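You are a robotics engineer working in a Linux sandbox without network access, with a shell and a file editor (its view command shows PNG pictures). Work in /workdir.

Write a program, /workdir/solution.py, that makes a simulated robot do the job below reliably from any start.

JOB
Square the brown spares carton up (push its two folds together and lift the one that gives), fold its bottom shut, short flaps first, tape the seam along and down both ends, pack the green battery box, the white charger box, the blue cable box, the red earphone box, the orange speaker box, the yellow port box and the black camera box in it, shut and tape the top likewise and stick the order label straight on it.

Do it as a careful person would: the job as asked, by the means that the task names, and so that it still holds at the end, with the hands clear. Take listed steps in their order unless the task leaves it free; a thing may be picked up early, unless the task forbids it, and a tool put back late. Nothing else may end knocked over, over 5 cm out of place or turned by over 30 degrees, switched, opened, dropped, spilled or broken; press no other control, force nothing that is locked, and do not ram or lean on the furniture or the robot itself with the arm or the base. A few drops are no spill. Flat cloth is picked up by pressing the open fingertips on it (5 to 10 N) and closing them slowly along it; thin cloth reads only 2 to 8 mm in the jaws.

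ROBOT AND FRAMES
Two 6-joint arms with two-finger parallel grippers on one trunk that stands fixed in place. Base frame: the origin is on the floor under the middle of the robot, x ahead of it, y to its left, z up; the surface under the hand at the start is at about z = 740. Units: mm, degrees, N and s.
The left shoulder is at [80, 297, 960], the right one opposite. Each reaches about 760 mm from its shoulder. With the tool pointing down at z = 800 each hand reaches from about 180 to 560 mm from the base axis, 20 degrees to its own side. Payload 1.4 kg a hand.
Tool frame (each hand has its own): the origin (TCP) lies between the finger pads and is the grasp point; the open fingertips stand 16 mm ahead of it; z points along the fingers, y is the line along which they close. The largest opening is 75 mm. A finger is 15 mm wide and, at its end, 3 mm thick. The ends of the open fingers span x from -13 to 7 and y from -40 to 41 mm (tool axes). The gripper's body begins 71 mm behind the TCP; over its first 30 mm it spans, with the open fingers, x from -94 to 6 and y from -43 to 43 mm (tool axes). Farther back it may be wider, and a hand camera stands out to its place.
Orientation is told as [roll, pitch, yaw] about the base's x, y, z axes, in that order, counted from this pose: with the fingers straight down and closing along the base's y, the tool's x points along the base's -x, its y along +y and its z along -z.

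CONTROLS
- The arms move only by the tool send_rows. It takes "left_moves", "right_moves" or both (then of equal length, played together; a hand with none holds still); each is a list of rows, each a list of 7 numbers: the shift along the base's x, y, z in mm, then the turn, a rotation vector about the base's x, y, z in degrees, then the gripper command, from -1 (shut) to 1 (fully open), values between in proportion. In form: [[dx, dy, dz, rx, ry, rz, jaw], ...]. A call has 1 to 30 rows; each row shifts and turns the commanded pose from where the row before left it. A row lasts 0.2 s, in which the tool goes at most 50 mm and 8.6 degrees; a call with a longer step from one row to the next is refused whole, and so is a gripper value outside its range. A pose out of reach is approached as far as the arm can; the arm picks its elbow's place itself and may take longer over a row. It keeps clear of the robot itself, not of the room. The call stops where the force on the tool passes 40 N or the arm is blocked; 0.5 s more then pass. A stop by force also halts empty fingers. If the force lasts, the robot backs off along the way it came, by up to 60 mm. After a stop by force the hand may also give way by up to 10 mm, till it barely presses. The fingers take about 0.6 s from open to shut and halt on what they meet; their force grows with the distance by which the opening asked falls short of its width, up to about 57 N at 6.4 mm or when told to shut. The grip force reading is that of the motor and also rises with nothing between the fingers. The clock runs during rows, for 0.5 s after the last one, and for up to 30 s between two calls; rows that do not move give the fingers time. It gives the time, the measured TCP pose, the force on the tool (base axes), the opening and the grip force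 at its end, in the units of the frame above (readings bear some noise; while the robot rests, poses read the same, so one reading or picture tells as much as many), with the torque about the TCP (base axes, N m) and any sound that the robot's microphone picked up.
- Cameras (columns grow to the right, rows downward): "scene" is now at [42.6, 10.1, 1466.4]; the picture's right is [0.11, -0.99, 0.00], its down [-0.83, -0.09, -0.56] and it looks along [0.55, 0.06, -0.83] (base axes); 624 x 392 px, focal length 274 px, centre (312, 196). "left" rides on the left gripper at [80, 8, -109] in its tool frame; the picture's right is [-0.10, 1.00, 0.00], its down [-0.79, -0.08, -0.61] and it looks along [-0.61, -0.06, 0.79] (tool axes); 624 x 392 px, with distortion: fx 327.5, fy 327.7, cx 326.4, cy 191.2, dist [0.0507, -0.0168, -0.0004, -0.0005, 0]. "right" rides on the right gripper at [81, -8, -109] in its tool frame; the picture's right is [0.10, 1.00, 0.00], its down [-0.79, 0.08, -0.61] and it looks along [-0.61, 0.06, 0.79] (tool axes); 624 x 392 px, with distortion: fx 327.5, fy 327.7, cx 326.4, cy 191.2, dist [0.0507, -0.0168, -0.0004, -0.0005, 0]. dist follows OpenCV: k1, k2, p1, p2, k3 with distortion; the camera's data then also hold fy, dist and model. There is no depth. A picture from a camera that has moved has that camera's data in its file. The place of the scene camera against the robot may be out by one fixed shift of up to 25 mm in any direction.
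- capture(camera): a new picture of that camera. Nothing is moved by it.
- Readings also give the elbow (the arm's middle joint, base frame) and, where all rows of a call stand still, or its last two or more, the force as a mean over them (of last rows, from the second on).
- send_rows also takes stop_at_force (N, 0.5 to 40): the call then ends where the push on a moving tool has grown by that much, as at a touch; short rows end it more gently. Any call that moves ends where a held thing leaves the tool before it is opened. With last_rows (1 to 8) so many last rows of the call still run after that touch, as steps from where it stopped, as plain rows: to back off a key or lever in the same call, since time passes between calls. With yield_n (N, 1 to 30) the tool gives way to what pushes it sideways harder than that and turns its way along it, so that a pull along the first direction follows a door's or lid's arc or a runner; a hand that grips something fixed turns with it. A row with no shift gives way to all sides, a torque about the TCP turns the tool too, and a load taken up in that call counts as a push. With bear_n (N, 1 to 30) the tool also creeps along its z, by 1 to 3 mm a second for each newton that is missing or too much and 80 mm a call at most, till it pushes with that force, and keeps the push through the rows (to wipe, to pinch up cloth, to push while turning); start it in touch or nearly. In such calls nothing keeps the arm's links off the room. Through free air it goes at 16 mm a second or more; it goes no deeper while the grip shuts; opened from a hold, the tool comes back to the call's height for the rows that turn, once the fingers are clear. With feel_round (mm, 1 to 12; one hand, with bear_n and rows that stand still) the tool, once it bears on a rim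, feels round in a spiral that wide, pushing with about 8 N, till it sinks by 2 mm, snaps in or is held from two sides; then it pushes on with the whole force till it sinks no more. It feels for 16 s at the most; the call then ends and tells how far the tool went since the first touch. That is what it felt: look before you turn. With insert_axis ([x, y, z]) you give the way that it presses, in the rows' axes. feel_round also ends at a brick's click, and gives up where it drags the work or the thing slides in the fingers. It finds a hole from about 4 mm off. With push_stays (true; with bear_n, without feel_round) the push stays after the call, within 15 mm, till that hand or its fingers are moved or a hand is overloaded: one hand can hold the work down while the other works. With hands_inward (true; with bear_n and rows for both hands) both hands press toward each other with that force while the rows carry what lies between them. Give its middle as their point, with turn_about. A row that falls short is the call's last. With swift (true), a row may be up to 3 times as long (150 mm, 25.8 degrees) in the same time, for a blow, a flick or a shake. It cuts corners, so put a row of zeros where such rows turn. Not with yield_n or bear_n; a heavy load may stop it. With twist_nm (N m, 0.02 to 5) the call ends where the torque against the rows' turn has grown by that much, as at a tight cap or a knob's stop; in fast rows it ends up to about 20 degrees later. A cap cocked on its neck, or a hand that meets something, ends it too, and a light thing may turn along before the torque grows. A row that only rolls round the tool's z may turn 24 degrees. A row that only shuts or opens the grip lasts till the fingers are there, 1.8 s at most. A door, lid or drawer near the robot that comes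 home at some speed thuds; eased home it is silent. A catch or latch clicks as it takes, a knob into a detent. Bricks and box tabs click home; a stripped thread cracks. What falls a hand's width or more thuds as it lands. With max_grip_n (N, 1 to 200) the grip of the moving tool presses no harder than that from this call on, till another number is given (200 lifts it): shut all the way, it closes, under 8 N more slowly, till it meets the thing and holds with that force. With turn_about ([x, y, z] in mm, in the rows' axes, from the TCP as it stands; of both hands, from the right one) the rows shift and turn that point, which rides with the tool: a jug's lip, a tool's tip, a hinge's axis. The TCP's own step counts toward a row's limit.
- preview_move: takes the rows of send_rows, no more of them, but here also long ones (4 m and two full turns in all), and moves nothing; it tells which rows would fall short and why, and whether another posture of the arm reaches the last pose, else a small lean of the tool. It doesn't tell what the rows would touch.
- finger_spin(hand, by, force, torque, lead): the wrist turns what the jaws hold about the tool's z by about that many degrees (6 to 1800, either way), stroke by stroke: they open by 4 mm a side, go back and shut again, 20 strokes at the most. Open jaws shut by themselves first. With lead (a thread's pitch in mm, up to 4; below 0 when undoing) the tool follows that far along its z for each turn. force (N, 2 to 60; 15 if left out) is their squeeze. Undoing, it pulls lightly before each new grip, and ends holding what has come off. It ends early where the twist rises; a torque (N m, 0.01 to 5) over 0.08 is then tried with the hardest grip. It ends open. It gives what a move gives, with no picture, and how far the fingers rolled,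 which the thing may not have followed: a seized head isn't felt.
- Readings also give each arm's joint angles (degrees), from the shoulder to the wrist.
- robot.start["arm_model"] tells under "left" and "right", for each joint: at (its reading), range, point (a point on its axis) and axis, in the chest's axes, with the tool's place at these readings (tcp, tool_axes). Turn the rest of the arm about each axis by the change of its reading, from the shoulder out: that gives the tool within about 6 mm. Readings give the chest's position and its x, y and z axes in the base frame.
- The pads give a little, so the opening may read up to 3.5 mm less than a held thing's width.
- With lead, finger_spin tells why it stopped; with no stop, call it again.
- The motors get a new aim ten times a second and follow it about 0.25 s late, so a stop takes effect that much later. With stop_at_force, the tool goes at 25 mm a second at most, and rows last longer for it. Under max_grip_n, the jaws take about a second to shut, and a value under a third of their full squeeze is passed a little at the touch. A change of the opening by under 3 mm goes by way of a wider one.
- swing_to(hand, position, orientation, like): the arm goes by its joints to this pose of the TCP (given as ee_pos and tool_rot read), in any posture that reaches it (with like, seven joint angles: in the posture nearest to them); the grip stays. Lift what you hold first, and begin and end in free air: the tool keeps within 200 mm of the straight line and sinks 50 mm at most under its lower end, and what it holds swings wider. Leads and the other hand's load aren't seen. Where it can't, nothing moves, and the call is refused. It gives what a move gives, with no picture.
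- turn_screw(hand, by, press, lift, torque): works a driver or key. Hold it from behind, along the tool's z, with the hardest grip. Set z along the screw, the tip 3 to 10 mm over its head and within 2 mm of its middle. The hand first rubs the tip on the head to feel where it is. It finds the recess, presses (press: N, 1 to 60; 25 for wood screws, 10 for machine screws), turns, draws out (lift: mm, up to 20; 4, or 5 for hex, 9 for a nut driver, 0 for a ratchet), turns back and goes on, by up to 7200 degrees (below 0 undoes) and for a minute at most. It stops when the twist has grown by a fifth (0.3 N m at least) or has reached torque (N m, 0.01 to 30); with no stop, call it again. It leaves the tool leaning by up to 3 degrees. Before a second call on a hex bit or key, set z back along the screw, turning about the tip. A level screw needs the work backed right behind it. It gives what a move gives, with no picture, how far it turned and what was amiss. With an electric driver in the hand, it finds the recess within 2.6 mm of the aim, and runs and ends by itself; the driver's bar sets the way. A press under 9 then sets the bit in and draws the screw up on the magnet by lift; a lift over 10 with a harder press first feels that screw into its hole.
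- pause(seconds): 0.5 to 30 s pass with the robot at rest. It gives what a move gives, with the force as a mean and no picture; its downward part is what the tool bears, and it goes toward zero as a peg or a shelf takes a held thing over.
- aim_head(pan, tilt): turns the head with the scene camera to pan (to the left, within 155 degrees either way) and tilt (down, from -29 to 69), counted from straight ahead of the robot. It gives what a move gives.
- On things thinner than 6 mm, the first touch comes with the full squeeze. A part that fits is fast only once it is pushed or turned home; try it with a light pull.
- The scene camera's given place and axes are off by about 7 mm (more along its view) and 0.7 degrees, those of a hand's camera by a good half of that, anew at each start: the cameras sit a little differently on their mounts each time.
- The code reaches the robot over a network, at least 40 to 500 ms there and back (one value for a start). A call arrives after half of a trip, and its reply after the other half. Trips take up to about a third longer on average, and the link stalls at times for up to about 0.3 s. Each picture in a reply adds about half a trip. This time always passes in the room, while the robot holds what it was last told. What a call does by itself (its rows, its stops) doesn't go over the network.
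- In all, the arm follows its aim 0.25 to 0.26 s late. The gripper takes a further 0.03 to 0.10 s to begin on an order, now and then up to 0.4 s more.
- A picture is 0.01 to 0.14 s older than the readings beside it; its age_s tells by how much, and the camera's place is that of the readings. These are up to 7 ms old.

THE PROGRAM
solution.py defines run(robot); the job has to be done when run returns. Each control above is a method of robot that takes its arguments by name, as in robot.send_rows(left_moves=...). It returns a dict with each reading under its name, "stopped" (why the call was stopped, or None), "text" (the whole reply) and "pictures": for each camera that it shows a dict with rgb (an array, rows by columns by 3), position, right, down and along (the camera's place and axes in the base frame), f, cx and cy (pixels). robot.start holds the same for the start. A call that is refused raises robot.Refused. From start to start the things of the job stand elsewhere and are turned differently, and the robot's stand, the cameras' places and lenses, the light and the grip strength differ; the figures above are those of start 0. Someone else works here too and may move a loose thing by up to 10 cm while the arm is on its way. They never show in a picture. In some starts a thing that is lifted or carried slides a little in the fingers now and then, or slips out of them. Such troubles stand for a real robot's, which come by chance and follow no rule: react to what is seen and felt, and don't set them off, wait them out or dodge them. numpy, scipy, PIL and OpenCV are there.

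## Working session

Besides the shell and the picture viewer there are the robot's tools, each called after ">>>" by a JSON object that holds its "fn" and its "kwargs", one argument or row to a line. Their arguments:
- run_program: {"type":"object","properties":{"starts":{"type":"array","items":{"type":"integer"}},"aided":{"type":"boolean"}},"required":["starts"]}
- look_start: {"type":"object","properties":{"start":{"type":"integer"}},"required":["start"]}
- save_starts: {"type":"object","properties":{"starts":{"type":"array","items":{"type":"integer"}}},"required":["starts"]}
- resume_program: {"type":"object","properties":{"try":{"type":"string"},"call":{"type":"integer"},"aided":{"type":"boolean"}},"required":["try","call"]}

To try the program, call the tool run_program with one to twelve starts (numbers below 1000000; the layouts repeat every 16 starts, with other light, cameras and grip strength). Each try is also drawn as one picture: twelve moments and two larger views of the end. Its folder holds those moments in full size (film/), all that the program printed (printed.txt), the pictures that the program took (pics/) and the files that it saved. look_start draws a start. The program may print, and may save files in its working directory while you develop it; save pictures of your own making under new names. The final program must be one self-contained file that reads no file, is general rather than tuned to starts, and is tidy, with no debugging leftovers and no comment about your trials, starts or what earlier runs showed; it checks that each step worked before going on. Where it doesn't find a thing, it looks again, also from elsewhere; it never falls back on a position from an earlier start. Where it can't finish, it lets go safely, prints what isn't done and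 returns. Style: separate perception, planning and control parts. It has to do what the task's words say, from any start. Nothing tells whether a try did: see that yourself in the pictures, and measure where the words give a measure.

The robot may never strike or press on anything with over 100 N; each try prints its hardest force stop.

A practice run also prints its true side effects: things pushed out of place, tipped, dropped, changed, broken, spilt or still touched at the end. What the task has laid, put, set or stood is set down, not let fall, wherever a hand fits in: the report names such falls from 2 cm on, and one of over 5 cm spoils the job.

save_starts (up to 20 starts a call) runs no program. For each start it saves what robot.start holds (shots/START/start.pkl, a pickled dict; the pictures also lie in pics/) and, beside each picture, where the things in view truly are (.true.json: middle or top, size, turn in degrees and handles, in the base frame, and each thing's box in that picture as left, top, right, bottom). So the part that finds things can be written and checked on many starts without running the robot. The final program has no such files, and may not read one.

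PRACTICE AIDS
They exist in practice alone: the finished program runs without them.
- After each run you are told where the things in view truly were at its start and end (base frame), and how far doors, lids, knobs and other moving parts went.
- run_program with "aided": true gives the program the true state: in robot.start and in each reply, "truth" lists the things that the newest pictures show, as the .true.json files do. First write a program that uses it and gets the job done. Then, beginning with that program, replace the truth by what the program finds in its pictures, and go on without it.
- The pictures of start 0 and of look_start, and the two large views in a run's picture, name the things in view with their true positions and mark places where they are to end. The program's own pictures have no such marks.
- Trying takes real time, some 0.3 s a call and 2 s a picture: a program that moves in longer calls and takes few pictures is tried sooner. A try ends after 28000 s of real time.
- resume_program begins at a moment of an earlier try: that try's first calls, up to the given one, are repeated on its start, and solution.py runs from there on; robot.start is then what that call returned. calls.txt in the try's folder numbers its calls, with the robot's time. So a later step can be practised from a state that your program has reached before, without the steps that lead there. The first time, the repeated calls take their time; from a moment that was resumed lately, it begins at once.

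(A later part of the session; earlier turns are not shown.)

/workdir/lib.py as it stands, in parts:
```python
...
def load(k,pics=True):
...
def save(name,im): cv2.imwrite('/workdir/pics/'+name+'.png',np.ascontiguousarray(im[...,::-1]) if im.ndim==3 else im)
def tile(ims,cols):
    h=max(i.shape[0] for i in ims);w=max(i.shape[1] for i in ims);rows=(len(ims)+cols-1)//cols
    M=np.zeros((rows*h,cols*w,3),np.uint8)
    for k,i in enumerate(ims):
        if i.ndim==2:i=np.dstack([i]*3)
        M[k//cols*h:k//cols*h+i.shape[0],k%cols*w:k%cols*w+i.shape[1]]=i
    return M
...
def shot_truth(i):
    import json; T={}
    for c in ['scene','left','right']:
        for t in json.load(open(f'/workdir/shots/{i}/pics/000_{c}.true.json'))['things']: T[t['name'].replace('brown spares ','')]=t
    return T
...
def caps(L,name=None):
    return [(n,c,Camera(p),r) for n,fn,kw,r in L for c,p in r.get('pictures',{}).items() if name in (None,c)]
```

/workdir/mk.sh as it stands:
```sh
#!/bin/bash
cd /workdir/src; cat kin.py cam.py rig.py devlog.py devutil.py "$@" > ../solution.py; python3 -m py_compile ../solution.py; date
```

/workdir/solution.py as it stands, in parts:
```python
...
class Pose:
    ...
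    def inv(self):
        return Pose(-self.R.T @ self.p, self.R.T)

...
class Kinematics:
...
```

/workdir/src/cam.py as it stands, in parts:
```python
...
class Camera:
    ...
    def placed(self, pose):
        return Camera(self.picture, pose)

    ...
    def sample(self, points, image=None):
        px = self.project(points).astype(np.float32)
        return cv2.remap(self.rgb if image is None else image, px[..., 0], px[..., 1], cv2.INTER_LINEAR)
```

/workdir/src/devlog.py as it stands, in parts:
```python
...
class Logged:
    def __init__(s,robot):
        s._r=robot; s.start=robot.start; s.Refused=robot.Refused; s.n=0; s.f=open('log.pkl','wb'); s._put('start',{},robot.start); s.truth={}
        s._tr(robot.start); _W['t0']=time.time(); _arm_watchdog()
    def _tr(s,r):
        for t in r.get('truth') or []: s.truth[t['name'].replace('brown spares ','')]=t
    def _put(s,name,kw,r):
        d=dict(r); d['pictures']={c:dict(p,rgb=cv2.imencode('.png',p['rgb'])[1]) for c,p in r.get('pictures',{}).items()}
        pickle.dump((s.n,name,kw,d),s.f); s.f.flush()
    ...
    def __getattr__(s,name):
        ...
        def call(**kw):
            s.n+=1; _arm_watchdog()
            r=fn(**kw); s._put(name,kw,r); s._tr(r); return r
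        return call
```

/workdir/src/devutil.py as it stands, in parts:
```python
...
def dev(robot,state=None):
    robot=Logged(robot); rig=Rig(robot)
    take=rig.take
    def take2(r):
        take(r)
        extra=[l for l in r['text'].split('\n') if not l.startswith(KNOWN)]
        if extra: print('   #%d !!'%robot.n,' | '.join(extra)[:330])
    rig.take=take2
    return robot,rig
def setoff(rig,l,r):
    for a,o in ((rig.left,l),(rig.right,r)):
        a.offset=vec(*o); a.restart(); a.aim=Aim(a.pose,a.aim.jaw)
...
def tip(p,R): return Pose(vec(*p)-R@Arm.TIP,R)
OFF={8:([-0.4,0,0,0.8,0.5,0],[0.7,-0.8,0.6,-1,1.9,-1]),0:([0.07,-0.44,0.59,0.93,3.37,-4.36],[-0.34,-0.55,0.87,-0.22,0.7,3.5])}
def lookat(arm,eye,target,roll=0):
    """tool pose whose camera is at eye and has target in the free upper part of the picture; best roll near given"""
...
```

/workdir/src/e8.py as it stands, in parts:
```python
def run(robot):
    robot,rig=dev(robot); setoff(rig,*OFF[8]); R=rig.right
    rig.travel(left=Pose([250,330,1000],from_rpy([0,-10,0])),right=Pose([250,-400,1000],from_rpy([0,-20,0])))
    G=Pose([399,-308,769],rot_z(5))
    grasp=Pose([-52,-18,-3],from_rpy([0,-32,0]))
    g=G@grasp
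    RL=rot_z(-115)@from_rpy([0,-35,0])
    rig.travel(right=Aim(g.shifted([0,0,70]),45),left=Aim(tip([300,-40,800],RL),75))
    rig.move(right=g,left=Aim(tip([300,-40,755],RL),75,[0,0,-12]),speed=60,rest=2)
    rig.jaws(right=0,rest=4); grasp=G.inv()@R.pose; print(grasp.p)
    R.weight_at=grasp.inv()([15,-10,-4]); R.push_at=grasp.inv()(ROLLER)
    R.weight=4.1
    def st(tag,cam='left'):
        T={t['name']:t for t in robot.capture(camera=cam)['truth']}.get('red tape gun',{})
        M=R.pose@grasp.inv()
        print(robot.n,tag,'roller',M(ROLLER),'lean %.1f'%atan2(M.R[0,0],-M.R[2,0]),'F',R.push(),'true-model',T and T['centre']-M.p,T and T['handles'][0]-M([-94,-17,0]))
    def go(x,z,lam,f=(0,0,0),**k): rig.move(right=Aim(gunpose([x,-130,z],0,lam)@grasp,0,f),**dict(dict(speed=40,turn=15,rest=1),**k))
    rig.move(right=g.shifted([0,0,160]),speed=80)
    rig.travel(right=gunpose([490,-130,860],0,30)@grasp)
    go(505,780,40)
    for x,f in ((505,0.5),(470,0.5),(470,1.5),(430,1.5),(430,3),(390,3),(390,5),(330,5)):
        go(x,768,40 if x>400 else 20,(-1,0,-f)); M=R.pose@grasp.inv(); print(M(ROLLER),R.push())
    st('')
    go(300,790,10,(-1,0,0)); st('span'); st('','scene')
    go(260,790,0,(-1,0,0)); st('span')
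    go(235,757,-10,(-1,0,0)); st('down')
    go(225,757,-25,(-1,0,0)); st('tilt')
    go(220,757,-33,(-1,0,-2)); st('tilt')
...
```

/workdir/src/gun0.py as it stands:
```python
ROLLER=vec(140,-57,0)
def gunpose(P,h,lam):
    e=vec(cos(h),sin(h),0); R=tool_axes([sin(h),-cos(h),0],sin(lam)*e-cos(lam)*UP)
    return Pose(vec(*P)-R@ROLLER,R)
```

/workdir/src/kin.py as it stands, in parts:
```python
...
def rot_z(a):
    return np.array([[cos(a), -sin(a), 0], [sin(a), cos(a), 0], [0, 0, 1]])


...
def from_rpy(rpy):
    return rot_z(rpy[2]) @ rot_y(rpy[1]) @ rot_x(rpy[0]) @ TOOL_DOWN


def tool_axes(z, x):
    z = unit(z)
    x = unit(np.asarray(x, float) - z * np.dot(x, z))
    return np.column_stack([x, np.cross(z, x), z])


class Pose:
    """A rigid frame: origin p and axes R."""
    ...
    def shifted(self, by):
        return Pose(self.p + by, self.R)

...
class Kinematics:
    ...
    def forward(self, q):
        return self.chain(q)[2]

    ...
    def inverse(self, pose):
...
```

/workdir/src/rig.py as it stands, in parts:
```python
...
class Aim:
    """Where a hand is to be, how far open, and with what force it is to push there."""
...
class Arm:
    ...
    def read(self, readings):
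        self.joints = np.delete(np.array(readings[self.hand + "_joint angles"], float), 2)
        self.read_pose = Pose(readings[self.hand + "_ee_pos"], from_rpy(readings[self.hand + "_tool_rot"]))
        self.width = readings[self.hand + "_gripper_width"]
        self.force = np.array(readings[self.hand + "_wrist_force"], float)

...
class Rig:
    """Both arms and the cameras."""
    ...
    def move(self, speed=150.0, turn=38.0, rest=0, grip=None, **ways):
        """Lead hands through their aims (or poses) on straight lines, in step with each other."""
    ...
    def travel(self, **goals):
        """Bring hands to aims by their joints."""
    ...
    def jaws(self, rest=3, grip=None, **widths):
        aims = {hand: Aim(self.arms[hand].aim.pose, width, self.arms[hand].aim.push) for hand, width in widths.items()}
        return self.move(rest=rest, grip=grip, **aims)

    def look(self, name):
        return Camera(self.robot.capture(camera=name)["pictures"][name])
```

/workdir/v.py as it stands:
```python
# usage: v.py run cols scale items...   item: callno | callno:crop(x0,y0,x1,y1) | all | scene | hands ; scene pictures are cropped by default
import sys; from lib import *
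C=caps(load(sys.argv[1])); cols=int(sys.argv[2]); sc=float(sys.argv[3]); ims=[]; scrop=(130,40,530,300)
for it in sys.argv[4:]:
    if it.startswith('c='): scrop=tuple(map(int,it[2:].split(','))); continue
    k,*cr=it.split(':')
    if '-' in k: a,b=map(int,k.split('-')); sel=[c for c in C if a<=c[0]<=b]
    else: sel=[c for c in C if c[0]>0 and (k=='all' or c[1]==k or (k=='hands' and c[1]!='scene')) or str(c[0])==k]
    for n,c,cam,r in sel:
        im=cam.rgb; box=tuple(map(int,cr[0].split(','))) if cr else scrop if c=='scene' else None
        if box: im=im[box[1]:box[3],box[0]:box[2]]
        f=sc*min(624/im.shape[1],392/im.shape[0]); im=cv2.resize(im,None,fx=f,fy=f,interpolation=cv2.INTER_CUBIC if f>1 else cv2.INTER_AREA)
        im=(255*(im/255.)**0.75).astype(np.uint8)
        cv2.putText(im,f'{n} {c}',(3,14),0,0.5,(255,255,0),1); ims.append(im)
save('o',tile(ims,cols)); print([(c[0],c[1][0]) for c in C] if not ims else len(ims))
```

>>> {"fn": "run_program", "kwargs": {
  "starts": [8],
  "aided": true
}}

```text
start 8: the program ran to its end; ended at 58 s after 34 calls; force stops 0; side effects: pk carton back bottom is still touched; pk gun is still touched; picture: runs/013_start8/film.png
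truly, at the start (base frame, mm): brown spares carton middle [387.0, 98.0, 742.0], turned -89.0 degrees; green battery box middle [584.0, 106.0, 749.0], turned -150.0 degrees; brown spares carton inside top [342.0, 97.0, 828.0], turned -89.0 degrees; white charger box middle [265.0, 300.0, 757.0], turned -74.0 degrees; blue cable box middle [436.0, 268.0, 752.0], turned -98.0 degrees; red earphone box middle [364.0, 380.0, 754.0], turned -163.0 degrees; orange speaker box middle [585.0, 222.0, 753.0], turned 178.0 degrees; yellow port box middle [310.0, -267.0, 750.0], turned -60.0 degrees; black camera box middle [575.0, 364.0, 751.0], turned 25.0 degrees; order label middle [651.0, -319.0, 815.0], turned -134.0 degrees; brown spares carton back bottom flap middle [295.0, -73.0, 752.0], turned to 0.0 degrees (shut 90.0, open 0.0); brown spares carton front bottom flap middle [293.0, 96.0, 742.0], turned to 0.0 degrees (shut 90.0, open 0.0); brown spares carton back wall middle [389.0, -72.0, 752.0], turned to 178.0 degrees (shut 90.0, open 0.0); brown spares carton left bottom flap middle [296.0, 132.0, 749.0], turned to 0.0 degrees (shut 90.0, open 0.0); brown spares carton left wall middle [386.0, 133.0, 749.0], turned to 2.0 degrees (shut 90.0, open 0.0); brown spares carton back top flap middle [482.0, -71.0, 752.0], turned to 0.0 degrees (shut 90.0, open 0.0)
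truly, at the end (base frame, mm): green battery box middle [584.0, 106.0, 749.0], turned -150.0 degrees; brown spares carton inside top [343.0, 93.0, 832.0], turned -89.0 degrees; white charger box middle [265.0, 300.0, 757.0], turned -74.0 degrees; orange speaker box middle [585.0, 222.0, 753.0], turned 178.0 degrees; yellow port box middle [310.0, -267.0, 750.0], turned -60.0 degrees; order label middle [651.0, -319.0, 815.0], turned -134.0 degrees; brown spares carton back bottom flap middle [295.0, -74.0, 749.0], turned to 0.3 degrees (shut 90.0, open 0.0); red tape gun middle [342.0, -233.0, 1001.0], turned -5.0 degrees; brown spares carton back wall middle [389.0, -74.0, 750.0], turned to 178.0 degrees (shut 90.0, open 0.0); brown spares carton front bottom flap middle [293.0, 96.0, 746.0], turned to 0.1 degrees (shut 90.0, open 0.0); brown spares carton left bottom flap middle [297.0, 131.0, 754.0], turned to 0.0 degrees (shut 90.0, open 0.0); brown spares carton left wall middle [387.0, 131.0, 754.0], turned to 2.0 degrees (shut 90.0, open 0.0); brown spares carton back top flap middle [483.0, -73.0, 750.0], turned to 0.4 degrees (shut 90.0, open 0.0); carton leaflet middle [744.0, 24.0, 873.0], turned -91.0 degrees
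truly, parts that move: brown spares carton back bottom flap turns from 90 (shut) to 0 (open) degrees: 0 at the start, 0 to 0.3 on the way, 0.3 at the end; brown spares carton front bottom flap turns from 90 (shut) to 0 (open) degrees: 0 at the start, 0 to 0.1 on the way, 0.1 at the end; brown spares carton back wall turns from 90 (shut) to 0 (open) degrees: 178 at the start, 178 to 178 on the way, 178 at the end; brown spares carton left bottom flap turns from 90 (shut) to 0 (open) degrees: 0 at the start, 0 to 0 on the way, 0 at the end; brown spares carton left wall turns from 90 (shut) to 0 (open) degrees: 2 at the start, 2 to 2 on the way, 2 at the end; brown spares carton back top flap turns from 90 (shut) to 0 (open) degrees: 0 at the start, 0 to 0.4 on the way, 0.4 at the end; brown spares carton left top flap turns from 90 (shut) to 0 (open) degrees: 0 at the start, 0 to 0 on the way, 0 at the end
[-54.9 -18.9  -4.9]
[ 493.8 -129.2  762.8] [-0.2  0.3 -0.8]
[ 459.8 -128.6  763.2] [-0.1  0.4 -1. ]
[ 459.8 -128.   763.8] [-0.1  0.4 -2.1]
[ 419.3 -128.   763.1] [ 0.6  1.1 -3. ]
[ 419.8 -127.1  764. ] [ 0.4  0.9 -4.6]
[ 373.4 -128.   765.4] [ 0.   0.4 -3.6]
[ 373.4 -127.   766. ] [-0.1  0.3 -5.7]
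[ 313.9 -126.3  765.2] [-0.4 -0.4 -4.9]
16  roller [ 313.9 -126.3  765.2] lean 17.1 F [-0.4 -0.4 -4.9] true-model [-3.1  0.7 -3.8] [-2.2  2.7 -3.6]
18 span roller [ 277.3 -130.3  787.1] lean 5.5 F [0.4 0.  0.4] true-model [-2.6  2.2 -1.9] [-2.7  2.4 -2.8]
19  roller [ 277.3 -130.3  787.1] lean 5.5 F [0.4 0.  0.4] true-model [-2.6  2.2 -1.9] [-2.7  2.4 -2.8]
21 span roller [ 238.6 -131.7  788.2] lean -4.2 F [ 0.3 -0.3  0.9] true-model [-2.6  3.  -1.7] [-2.5  2.7 -1.7]
23 down roller [ 217.6 -132.8  757.7] lean -13.2 F [ 0.3 -0.3  1.1] true-model [-4.   3.3 -2. ] [-4.   3.5 -2.4]
25 tilt roller [ 211.1 -133.5  760.2] lean -27.3 F [0.2 0.2 0.3] true-model [-5.   4.3 -1.4] [-5.   3.9 -1.8]
27 tilt roller [ 212.2 -131.1  759.9] lean -34.3 F [-0.2 -0.4 -1.5] true-model [-5.1  3.3 -2.5] [-6.   3.5 -2.8]
29 tilt roller [ 190.8 -118.9  761.8] lean -35.3 F [-1.8 -0.9 -4. ] true-model [-6.1  2.3 -4.1] [-6.5  3.9 -3.5]
31 up roller [ 218.9 -131.6  830.2] lean -11.9 F [ 0.4  0.6 -0.6] true-model [-1.6  2.5 -2.4] [-2.4  2.1 -2.8]
33  roller [ 320.3 -238.3  853.8] lean 13.5 F [ 0.3  1.3 -2.5] true-model [-1.   2.9 -2.2] [-2.5  3.  -3.6]
34  roller [ 320.3 -238.3  853.8] lean 13.5 F [ 0.3  1.3 -2.5] true-model [-1.   2.9 -2.2] [-2.5  3.  -3.6]
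```

```bash
cd /workdir; head -c 500 runs/013*/printed.txt; python3 v.py 13 4 0.7 c=250,130,450,280 all
```

```text
[-54.9 -18.9  -4.9]
[ 493.8 -129.2  762.8] [-0.2  0.3 -0.8]
[ 459.8 -128.6  763.2] [-0.1  0.4 -1. ]
[ 459.8 -128.   763.8] [-0.1  0.4 -2.1]
[ 419.3 -128.   763.1] [ 0.6  1.1 -3. ]
[ 419.8 -127.1  764. ] [ 0.4  0.9 -4.6]
[ 373.4 -128.   765.4] [ 0.   0.4 -3.6]
[ 373.4 -127.   766. ] [-0.1  0.3 -5.7]
[ 313.9 -126.3  765.2] [-0.4 -0.4 -4.9]
16  roller [ 313.9 -126.3  765.2] lean 17.1 F [-0.4 -0.4 -4.9] true-model [-3.1  0.7 -3.8] [-2.2  2.7 -3.6]
18 span roller [ 277.3 -130.3  787.1] lean 5.5 F [0.11
```

View /workdir/pics/o.png

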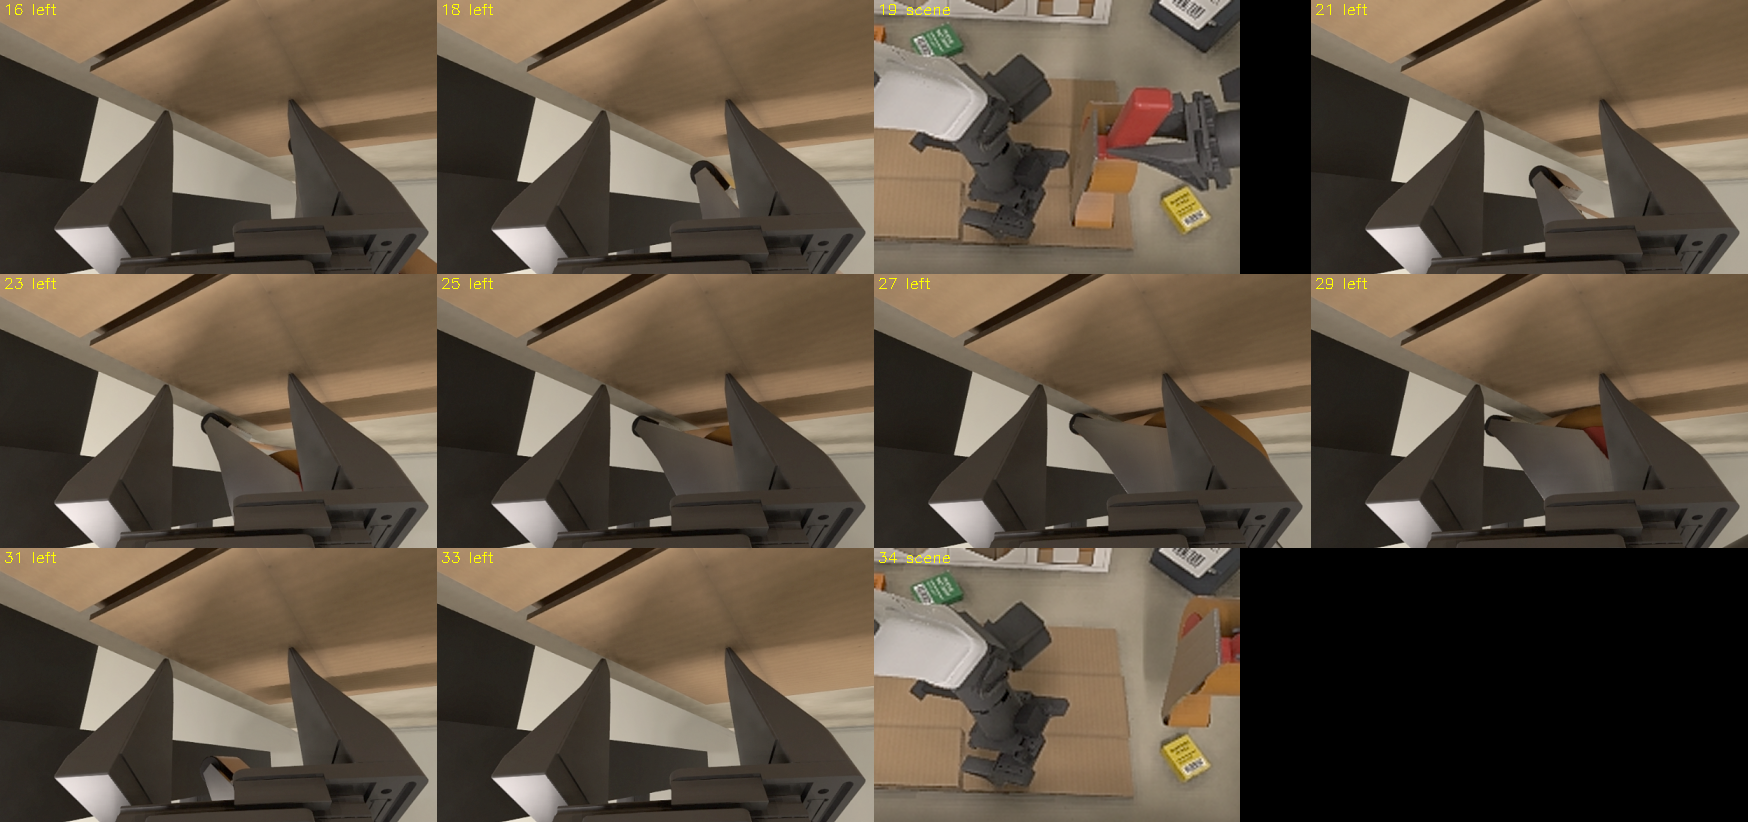

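```bash
cd /workdir; python3 - <<'E'
s=open('src/devlog.py').read()
s=s.replace("            r=fn(**kw); s._put(name,kw,r); s._tr(r); return r","            r=fn(**kw); s._put(name,kw,dict(r,state=s.state() if s.state else None)); s._tr(r); return r")
s=s.replace("s.n=0; s.f","s.n=0; s.state=None; s.f")
open('src/devlog.py','w').write(s)
s=open('src/devutil.py').read()
s=s.replace("    take=rig.take\n","""    robot.state=lambda:freeze({'arms':{h:{k:v for k,v in a.__dict__.items() if k!='kin'} for h,a in rig.arms.items()},'keep':KEEP})
    if 'STATE' in globals():
        S=thaw(pickle.loads(STATE)); KEEP.update(S['keep'])
        for h,a in rig.arms.items(): a.__dict__.update(S['arms'][h])
        if 'left_ee_pos' in robot.start: rig.take(robot.start)
    take=rig.take
""")
s=s.replace("    robot=Logged(robot); rig=Rig(robot)","    robot=Logged(robot)\n    if 'STATE' in globals(): robot.start=dict(pickle.loads(READ),**robot.start)\n    rig=Rig(robot)")
s='''KEEP={}
def freeze(o):
    if isinstance(o,dict): return {k:freeze(v) for k,v in o.items()}
    if isinstance(o,(list,tuple)): return type(o)(freeze(v) for v in o)
    if type(o).__name__ in globals() and hasattr(o,'__dict__'): return {'__c':type(o).__name__,'__d':freeze(o.__dict__)}
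    return o.copy() if isinstance(o,np.ndarray) else o
def thaw(o):
    if isinstance(o,dict):
        if '__c' in o: x=object.__new__(globals()[o['__c']]); x.__dict__.update(thaw(o['__d'])); return x
        return {k:thaw(v) for k,v in o.items()}
    if isinstance(o,(list,tuple)): return type(o)(thaw(v) for v in o)
    return o
'''+s
open('src/devutil.py','w').write(s)
E
cat > st.py <<'E'
# st.py RUN CALL -> src/state.py (program state at that call, for resume_program; put state.py in mk.sh args)
import sys; from lib import *
L=load(sys.argv[1],False); n=int(sys.argv[2])
e=[r for k,fn,kw,r in L if k==n and fn!='note'][0]
rd=[r for k,fn,kw,r in L if k<=n and 'left_ee_pos' in r][-1]
rd={k:v for k,v in rd.items() if k not in('state','pictures','truth')}
open('src/state.py','w').write('STATE=%r\nREAD=%r\n'%(pickle.dumps(e['state']),pickle.dumps(rd)))
E
python3 - <<'E'
s=open('/workdir/src/e8.py').read()
s=s[:s.index("    go(505,780,40)")]
s=s.replace(",left=Aim(tip([300,-40,800],RL),75)","").replace(",left=Aim(tip([300,-40,755],RL),75,[0,0,-12])","")
s=s.replace("[x,-130,z]","[x,Y,z]").replace("[250,330,1000]","[250,400,1000]")
s+='''    Y=-130
    go(490,780,40); go(490,768,40,(0,0,-8)); go(490,770,40,(0,0,-14)); go(420,770,40,(0,0,-14)); st('','scene'); go(420,766,40); go(400,820,40); st('','scene')
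    Y=133
    go(420,820,30,speed=150); go(420,766,30); go(420,768,30,(0,0,-10)); go(360,768,30,(0,0,-10)); st('','scene'); go(360,766,30); go(340,820,30); st('','scene')
    go(360,766,30); go(360,768,30,(0,0,-10));go(430,768,30,(0,0,-10)); st('','scene'); go(430,766,30); go(440,820,30); st('','scene')
    Y=-200; go(400,850,30,speed=150); st('','scene')
'''
open('/workdir/src/e9.py','w').write(s)
E
bash mk.sh gun0.py e9.py
```

```text
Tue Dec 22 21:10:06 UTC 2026
```

>>> {"fn": "run_program", "kwargs": {
  "starts": [8],
  "aided": true
}}

```text
start 8: the program crashed; ended at 34 s after 14 calls; force stops 0; side effects: pk gun is still touched; picture: runs/014_start8/film.png
truly, at the start (base frame, mm): brown spares carton middle [387.0, 98.0, 742.0], turned -89.0 degrees; green battery box middle [584.0, 106.0, 749.0], turned -150.0 degrees; brown spares carton inside top [342.0, 97.0, 828.0], turned -89.0 degrees; white charger box middle [265.0, 300.0, 757.0], turned -74.0 degrees; blue cable box middle [436.0, 268.0, 752.0], turned -98.0 degrees; red earphone box middle [364.0, 380.0, 754.0], turned -163.0 degrees; orange speaker box middle [585.0, 222.0, 753.0], turned 178.0 degrees; yellow port box middle [310.0, -267.0, 750.0], turned -60.0 degrees; black camera box middle [575.0, 364.0, 751.0], turned 25.0 degrees; order label middle [651.0, -319.0, 815.0], turned -134.0 degrees; brown spares carton back bottom flap middle [295.0, -73.0, 752.0], turned to 0.0 degrees (shut 90.0, open 0.0); brown spares carton front bottom flap middle [293.0, 96.0, 742.0], turned to 0.0 degrees (shut 90.0, open 0.0); brown spares carton back wall middle [389.0, -72.0, 752.0], turned to 178.0 degrees (shut 90.0, open 0.0); brown spares carton left bottom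 flap middle [296.0, 132.0, 749.0], turned to 0.0 degrees (shut 90.0, open 0.0); brown spares carton left wall middle [386.0, 133.0, 749.0], turned to 2.0 degrees (shut 90.0, open 0.0); brown spares carton back top flap middle [482.0, -71.0, 752.0], turned to 0.0 degrees (shut 90.0, open 0.0)
truly, at the end (base frame, mm): brown spares carton middle [387.0, 98.0, 742.0], turned -89.0 degrees; green battery box middle [584.0, 106.0, 749.0], turned -150.0 degrees; brown spares carton inside top [342.0, 97.0, 828.0], turned -89.0 degrees; white charger box middle [265.0, 300.0, 757.0], turned -74.0 degrees; blue cable box middle [436.0, 268.0, 752.0], turned -98.0 degrees; red earphone box middle [364.0, 380.0, 754.0], turned -163.0 degrees; orange speaker box middle [585.0, 222.0, 753.0], turned 178.0 degrees; yellow port box middle [310.0, -267.0, 750.0], turned -60.0 degrees; black camera box middle [575.0, 364.0, 751.0], turned 25.0 degrees; order label middle [651.0, -319.0, 815.0], turned -134.0 degrees; red tape gun middle [354.0, -133.0, 956.0], turned -4.0 degrees; brown spares carton back bottom flap middle [295.0, -73.0, 752.0], turned to 0.0 degrees (shut 90.0, open 0.0); brown spares carton back wall middle [389.0, -72.0, 752.0], turned to 178.0 degrees (shut 90.0, open 0.0); brown spares carton back top flap middle [482.0, -71.0, 751.0], turned to 0.3 degrees (shut 90.0, open 0.0); brown spares carton front bottom flap middle [293.0, 96.0, 742.0], turned to -0.0 degrees (shut 90.0, open 0.0); brown spares carton left bottom flap middle [296.0, 132.0, 749.0], turned to 0.0 degrees (shut 90.0, open 0.0)
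truly, parts that move: brown spares carton back bottom flap turns from 90 (shut) to 0 (open) degrees: 0 at the start, 0 to 0 on the way, 0 at the end; brown spares carton front bottom flap turns from 90 (shut) to 0 (open) degrees: 0 at the start, 0 to 0 on the way, -0 at the end; brown spares carton back wall turns from 90 (shut) to 0 (open) degrees: 178 at the start, 178 to 178 on the way, 178 at the end; brown spares carton left bottom flap turns from 90 (shut) to 0 (open) degrees: 0 at the start, 0 to 0 on the way, 0 at the end; brown spares carton left wall turns from 90 (shut) to 0 (open) degrees: 2 at the start, 2 to 2 on the way, 2 at the end; brown spares carton back top flap turns from 90 (shut) to 0 (open) degrees: 0 at the start, 0 to 0.4 on the way, 0.3 at the end; brown spares carton front top flap turns from 90 (shut) to 0 (open) degrees: 0 at the start, 0 to 0 on the way, 0 at the end
[-56.2 -18.7  -5.8]
11  roller [ 425.4 -143.5  766.2] lean 40.7 F [ -0.5   0.6 -13.3] true-model [-3.5  0.4 -6.4] [-1.4  1.2 -4.5]
14  roller [ 398.5 -139.7  814.1] lean 39.1 F [ 0.3  1.2 -0. ] true-model [-0.6  2.  -2.6] [-0.2  2.1 -2.9]
Traceback (most recent call last):
  File "solution.py", line 456, in run
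    go(420,820,30,speed=150); go(420,766,30); go(420,768,30,(0,0,-10)); go(360,768,30,(0,0,-10)); st('','scene'); go(360,766,30); go(340,820,30); st('','scene')
    ~~^^^^^^^^^^^^^^^^^^^^^^
  File "solution.py", line 450, in go
    def go(x,z,lam,f=(0,0,0),**k): rig.move(right=Aim(gunpose([x,Y,z],0,lam)@grasp,0,f),**dict(dict(speed=40,turn=15,rest=1),**k))
                                   ~~~~~~~~^^^^^^^^^^^^^^^^^^^^^^^^^^^^^^^^^^^^^^^^^^^^^^^^^^^^^^^^^^^^^^^^^^^^^^^^^^^^^^^^^^^^^^^
  File "solution.py", line 318, in move
    return self.play({hand: track + track[-1:] * rest for hand, track in tracks.items()}, **options)
           ~~~~~~~~~^^^^^^^^^^^^^^^^^^^^^^^^^^^^^^^^^^^^^^^^^^^^^^^^^^^^^^^^^^^^^^^^^^^^^^^^^^^^^^^^
  File "solution.py", line 287, in play
    steps = [self.arms[hand].rows_to(aim) for hand, aim in zip(tracks, aims)]
             ~~~~~~~~~~~~~~~~~~~~~~~^^^^^
  File "solution.py", line 258, in rows_to
    raise Failed(f"the {self.hand} hand cannot reach {np.round(aim.pose.p)} {q}")
<run_path>.Failed: the right hand cannot reach [ 338.   51. 1004.] [ 36.6   4.1 133.  -15.9  58.8 125.8]
```

```bash
cd /workdir; python3 v.py 14 4 0.7 c=200,100,450,280 all
```

```text
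2
```

```bash
cd /workdir
cat > src/e10.py <<'E'
def run(robot):
    robot,rig=dev(robot); setoff(rig,*OFF[8]); R=rig.right
    rig.travel(right=Aim(Pose([400,-200,900],from_rpy([0,0,0])),0))
    rig.travel(left=lookat(rig.left,[420,130,1000],[420,-200,1040])); rig.look('left')
    rig.move(right=Aim(Pose([400,-200,900],from_rpy([0,0,-90])),0)); rig.look('left')
    rig.jaws(right=75); rig.look('left')
    rig.travel(left=Pose([250,330,1000],from_rpy([0,-10,0])))
    L=Pose([651,-319,815],rot_z(-134+90))
    for eye in ([-190,0,60],[-110,110,25],[-110,-110,50]):
        P=lookat(R,L(eye),L([-20,0,10])); print(P.p,R.kin.inverse(P)); rig.travel(right=P.shifted([0,0,60])); rig.move(right=P); rig.look('right'); rig.move(right=P.shifted([0,0,60]))
E
bash mk.sh e10.py
```

```text
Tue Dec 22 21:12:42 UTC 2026
```

```bash
cd /workdir; python3 - <<'E'
exec(open('/workdir/solution.py').read())
class A: kin=Kinematics('right')
L=Pose([651,-319,815],rot_z(-134+90))
for eye in ([-190,0,60],[-110,110,25],[-110,-110,50],[-200,0,70],[-150,130,50],[-170,-110,90]):
    P=lookat(A,L(eye),L([-20,0,10])); print(L(eye),P.p,L.inv()(P.p),A.kin.inverse(P))
from lib import shot_truth
for i in range(16):
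    T=shot_truth(i); print(i,[(T[k]['centre'][:2],T[k]['yaw']) for k in ('carton','order label','red tape gun','carton leaflet','yellow port box') if k in T])
E
```

```text
[ 514.3 -187.   875. ] [ 611.6 -280.9  872. ] [-54.8   0.   57. ] [ 10.9  43.7  79.3  20.2 130.5  41. ]
[ 648.3 -163.5  840. ] [ 602.5 -289.9  826.3] [-55.1 -12.8  11.3] [  19.    78.7   49.2   75.8  173.9 -154. ]
[ 495.5 -321.7  865. ] [ 629.7 -305.9  863.6] [-24.4  -5.4  48.6] [-2.3 38.7 94.2 -5.7 82.8 -5.4]
[ 507.1 -180.1  885. ] [ 604.2 -273.8  877.2] [-65.    0.   62.2] [ 11.5  42.8  78.4  24.4 129.4  42.8]
[ 633.4 -121.3  865. ] [ 602.5 -246.8  825.5] [-85.1  18.2  10.5] [  23.6   90.1   31.1   90.5  174.8 -125.3]
[ 452.3 -280.   905. ] [ 584.9 -298.1  885.8] [-62.1 -30.9  70.8] [ 1.8 30.6 96.8  7.4 96.8  6.7]
0 [([473.0, 75.0], -93.0), ([728.0, -385.0], -133.0), ([396.0, -295.0], -60.0)]
1 [([481.0, -13.0], -78.0), ([728.0, -431.0], -120.0), ([378.0, -378.0], -55.0)]
2 [([448.0, 99.0], -99.0), ([737.0, -326.0], -131.0), ([375.0, -242.0], -109.0)]
3 [([438.0, -83.0], -75.0), ([682.0, -482.0], -143.0), ([307.0, -421.0], -62.0)]
4 [([420.0, -19.0], -111.0), ([635.0, -394.0], -132.0), ([325.0, -331.0], -60.0)]
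5 [([387.0, 41.0], -94.0), ([642.0, -343.0], -136.0), ([297.0, -343.0], -65.0)]
6 [([395.0, 74.0], -92.0), ([645.0, -331.0], -124.0), ([265.0, -277.0], -89.0)]
7 [([523.0, -87.0], -100.0), ([480.0, -414.0], -116.0)]
8 [([387.0, 98.0], -89.0), ([651.0, -319.0], -134.0), ([310.0, -267.0], -60.0)]
9 [([514.0, -56.0], -88.0), ([400.0, -434.0], -97.0)]
10 [([435.0, 95.0], -90.0), ([671.0, -288.0], -132.0), ([334.0, -258.0], -87.0)]
11 [([443.0, 59.0], -92.0), ([659.0, -309.0], -127.0), ([291.0, -266.0], -83.0)]
12 [([411.0, -13.0], -88.0), ([641.0, -430.0], -135.0), ([288.0, -342.0], -72.0)]
13 [([485.0, -22.0], -97.0), ([749.0, -395.0], -138.0), ([393.0, -358.0], -76.0)]
14 [([384.0, 27.0], -89.0), ([663.0, -357.0], -122.0), ([309.0, -320.0], -91.0)]
15 [([442.0, 14.0], -76.0), ([748.0, -350.0], -127.0), ([345.0, -327.0], -100.0)]
```

```bash
cd /workdir; sed -i 's/for eye in .*/for eye in ([-190,0,60],[-110,-110,50],[-130,-130,10],[-100,-30,160]):/' src/e10.py; bash mk.sh e10.py
```

```text
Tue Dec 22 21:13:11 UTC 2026
```

>>> {"fn": "run_program", "kwargs": {
  "starts": [8],
  "aided": true
}}

```text
start 8: the program crashed; ended at 34 s after 20 calls; force stops 0; side effects: none; picture: runs/015_start8/film.png
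truly, at the start (base frame, mm): brown spares carton middle [387.0, 98.0, 742.0], turned -89.0 degrees; green battery box middle [584.0, 106.0, 749.0], turned -150.0 degrees; brown spares carton inside top [342.0, 97.0, 828.0], turned -89.0 degrees; white charger box middle [265.0, 300.0, 757.0], turned -74.0 degrees; blue cable box middle [436.0, 268.0, 752.0], turned -98.0 degrees; red earphone box middle [364.0, 380.0, 754.0], turned -163.0 degrees; orange speaker box middle [585.0, 222.0, 753.0], turned 178.0 degrees; yellow port box middle [310.0, -267.0, 750.0], turned -60.0 degrees; black camera box middle [575.0, 364.0, 751.0], turned 25.0 degrees; order label middle [651.0, -319.0, 815.0], turned -134.0 degrees; brown spares carton back bottom flap middle [295.0, -73.0, 752.0], turned to 0.0 degrees (shut 90.0, open 0.0); brown spares carton front bottom flap middle [293.0, 96.0, 742.0], turned to 0.0 degrees (shut 90.0, open 0.0); brown spares carton back wall middle [389.0, -72.0, 752.0], turned to 178.0 degrees (shut 90.0, open 0.0); brown spares carton left bottom flap middle [296.0, 132.0, 749.0], turned to 0.0 degrees (shut 90.0, open 0.0); brown spares carton left wall middle [386.0, 133.0, 749.0], turned to 2.0 degrees (shut 90.0, open 0.0); brown spares carton back top flap middle [482.0, -71.0, 752.0], turned to 0.0 degrees (shut 90.0, open 0.0)
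truly, at the end (base frame, mm): green battery box middle [584.0, 106.0, 749.0], turned -150.0 degrees; brown spares carton inside top [342.0, 97.0, 828.0], turned -89.0 degrees; white charger box middle [265.0, 300.0, 757.0], turned -74.0 degrees; blue cable box middle [436.0, 268.0, 752.0], turned -98.0 degrees; red earphone box middle [364.0, 380.0, 754.0], turned -163.0 degrees; orange speaker box middle [585.0, 222.0, 753.0], turned 178.0 degrees; yellow port box middle [310.0, -267.0, 750.0], turned -60.0 degrees; black camera box middle [575.0, 364.0, 751.0], turned 25.0 degrees; order label middle [651.0, -319.0, 815.0], turned -134.0 degrees; label feeder middle [669.0, -337.0, 777.0], turned -134.0 degrees; red tape gun middle [399.0, -308.0, 769.0], turned 5.0 degrees; brown spares carton back top flap middle [482.0, -71.0, 752.0], turned to 0.0 degrees (shut 90.0, open 0.0); brown spares carton left bottom flap middle [296.0, 132.0, 749.0], turned to 0.0 degrees (shut 90.0, open 0.0); brown spares carton left wall middle [386.0, 133.0, 749.0], turned to 2.0 degrees (shut 90.0, open 0.0); brown spares carton front bottom flap middle [293.0, 96.0, 742.0], turned to 0.0 degrees (shut 90.0, open 0.0); brown spares carton back wall middle [389.0, -72.0, 752.0], turned to 178.0 degrees (shut 90.0, open 0.0)
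truly, parts that move: brown spares carton back bottom flap turns from 90 (shut) to 0 (open) degrees: 0 at the start, 0 to 0 on the way, 0 at the end; brown spares carton front bottom flap turns from 90 (shut) to 0 (open) degrees: 0 at the start, 0 to 0 on the way, 0 at the end; brown spares carton back wall turns from 90 (shut) to 0 (open) degrees: 178 at the start, 178 to 178 on the way, 178 at the end; brown spares carton left bottom flap turns from 90 (shut) to 0 (open) degrees: 0 at the start, 0 to 0 on the way, 0 at the end; brown spares carton left wall turns from 90 (shut) to 0 (open) degrees: 2 at the start, 2 to 2 on the way, 2 at the end; brown spares carton back top flap turns from 90 (shut) to 0 (open) degrees: 0 at the start, 0 to 0 on the way, 0 at the end; brown spares carton front top flap turns from 90 (shut) to 0 (open) degrees: 0 at the start, 0 to 0 on the way, 0 at the end; brown spares carton left top flap turns from 90 (shut) to 0 (open) degrees: 0 at the start, 0 to 0 on the way, 0 at the end
[ 611.6 -280.9  872. ] [ 10.9  43.7  79.3  20.2 130.5  41. ]
[ 629.7 -305.9  863.6] [-2.3 38.7 94.2 -5.7 82.8 -5.4]
[ 597.  -309.1  860.3] [ -3.3  33.6 119.5 -41.8  81.5  -3.3]
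[ 624.8 -329.4  872.8] [-10.4  63.2  36.7  61.3  77.8  60.9]
Traceback (most recent call last):
  File "solution.py", line 439, in run
    P=lookat(R,L(eye),L([-20,0,10])); print(P.p,R.kin.inverse(P)); rig.travel(right=P.shifted([0,0,60])); rig.move(right=P); rig.look('right'); rig.move(right=P.shifted([0,0,60]))
                                                                   ~~~~~~~~~~^^^^^^^^^^^^^^^^^^^^^^^^^^^
  File "solution.py", line 325, in travel
    raise Failed("a pose is out of reach")
<run_path>.Failed: a pose is out of reach
```

```bash
cd /workdir; cat >> lib.py <<'E'
def planeview(cam,F,u,v,res=0.5,grid=20):
    """ortho picture of the xy plane of frame F; x to the right, y up"""
    U,V=np.meshgrid(np.arange(u[0],u[1],res),np.arange(v[1],v[0],-res))
    im=cam.sample(F(np.stack([U,V,0*U],-1))); im=(255*(im/255.)**0.6).astype(np.uint8); o=im.copy()
    for g in range(int(np.ceil(u[0]/grid))*grid,int(u[1]),grid):
        c=int((g-u[0])/res); cv2.line(o,(c,0),(c,9999),(0,255,255),1); cv2.putText(im,str(g),(c+1,12),0,0.35,(255,255,0),1)
    for g in range(int(np.ceil(v[0]/grid))*grid,int(v[1]),grid):
        r=int((v[1]-g)/res); cv2.line(o,(0,r),(9999,r),(0,255,255),1); cv2.putText(im,str(g),(2,r-2),0,0.35,(255,255,0),1)
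    return cv2.addWeighted(im,0.75,o,0.25,0)
def truepose(r,h):
    a=r['state']['arms'][h]; return Kinematics(h).forward(a['joints']+a['offset'])
def truecam(cam,r,h):
    a=r['state']['arms'][h]; return cam.placed(truepose(r,h)@Kinematics(h).forward(a['joints']).inv()@cam.pose)
E
python3 - <<'E'
from lib import *
C=[c for c in caps(load(15)) if c[0]>0]; ims=[]
for k,(n,c,cam,r) in enumerate(C[:3]):
    F=truepose(r,'right')@Pose([0,0,0],tool_axes([0,1,0],[1,0,0]) if k==0 else tool_axes([-1,0,0],[0,1,0]))
    ims.append(planeview(truecam(cam,r,'left'),F,(-140,140),(-40,260),0.5))
ims+=[cv2.resize(c[2].rgb,None,fx=.9,fy=.9) for c in C[3:]]
save('o',np.vstack([tile(ims[:3],3)[:,:1680],tile(ims[3:6],3)[:,:1680]])); save('o2',C[6][2].rgb)
E
```

```text
Traceback (most recent call last):
  File "<stdin>", line 7, in <module>
IndexError: list index out of range
```

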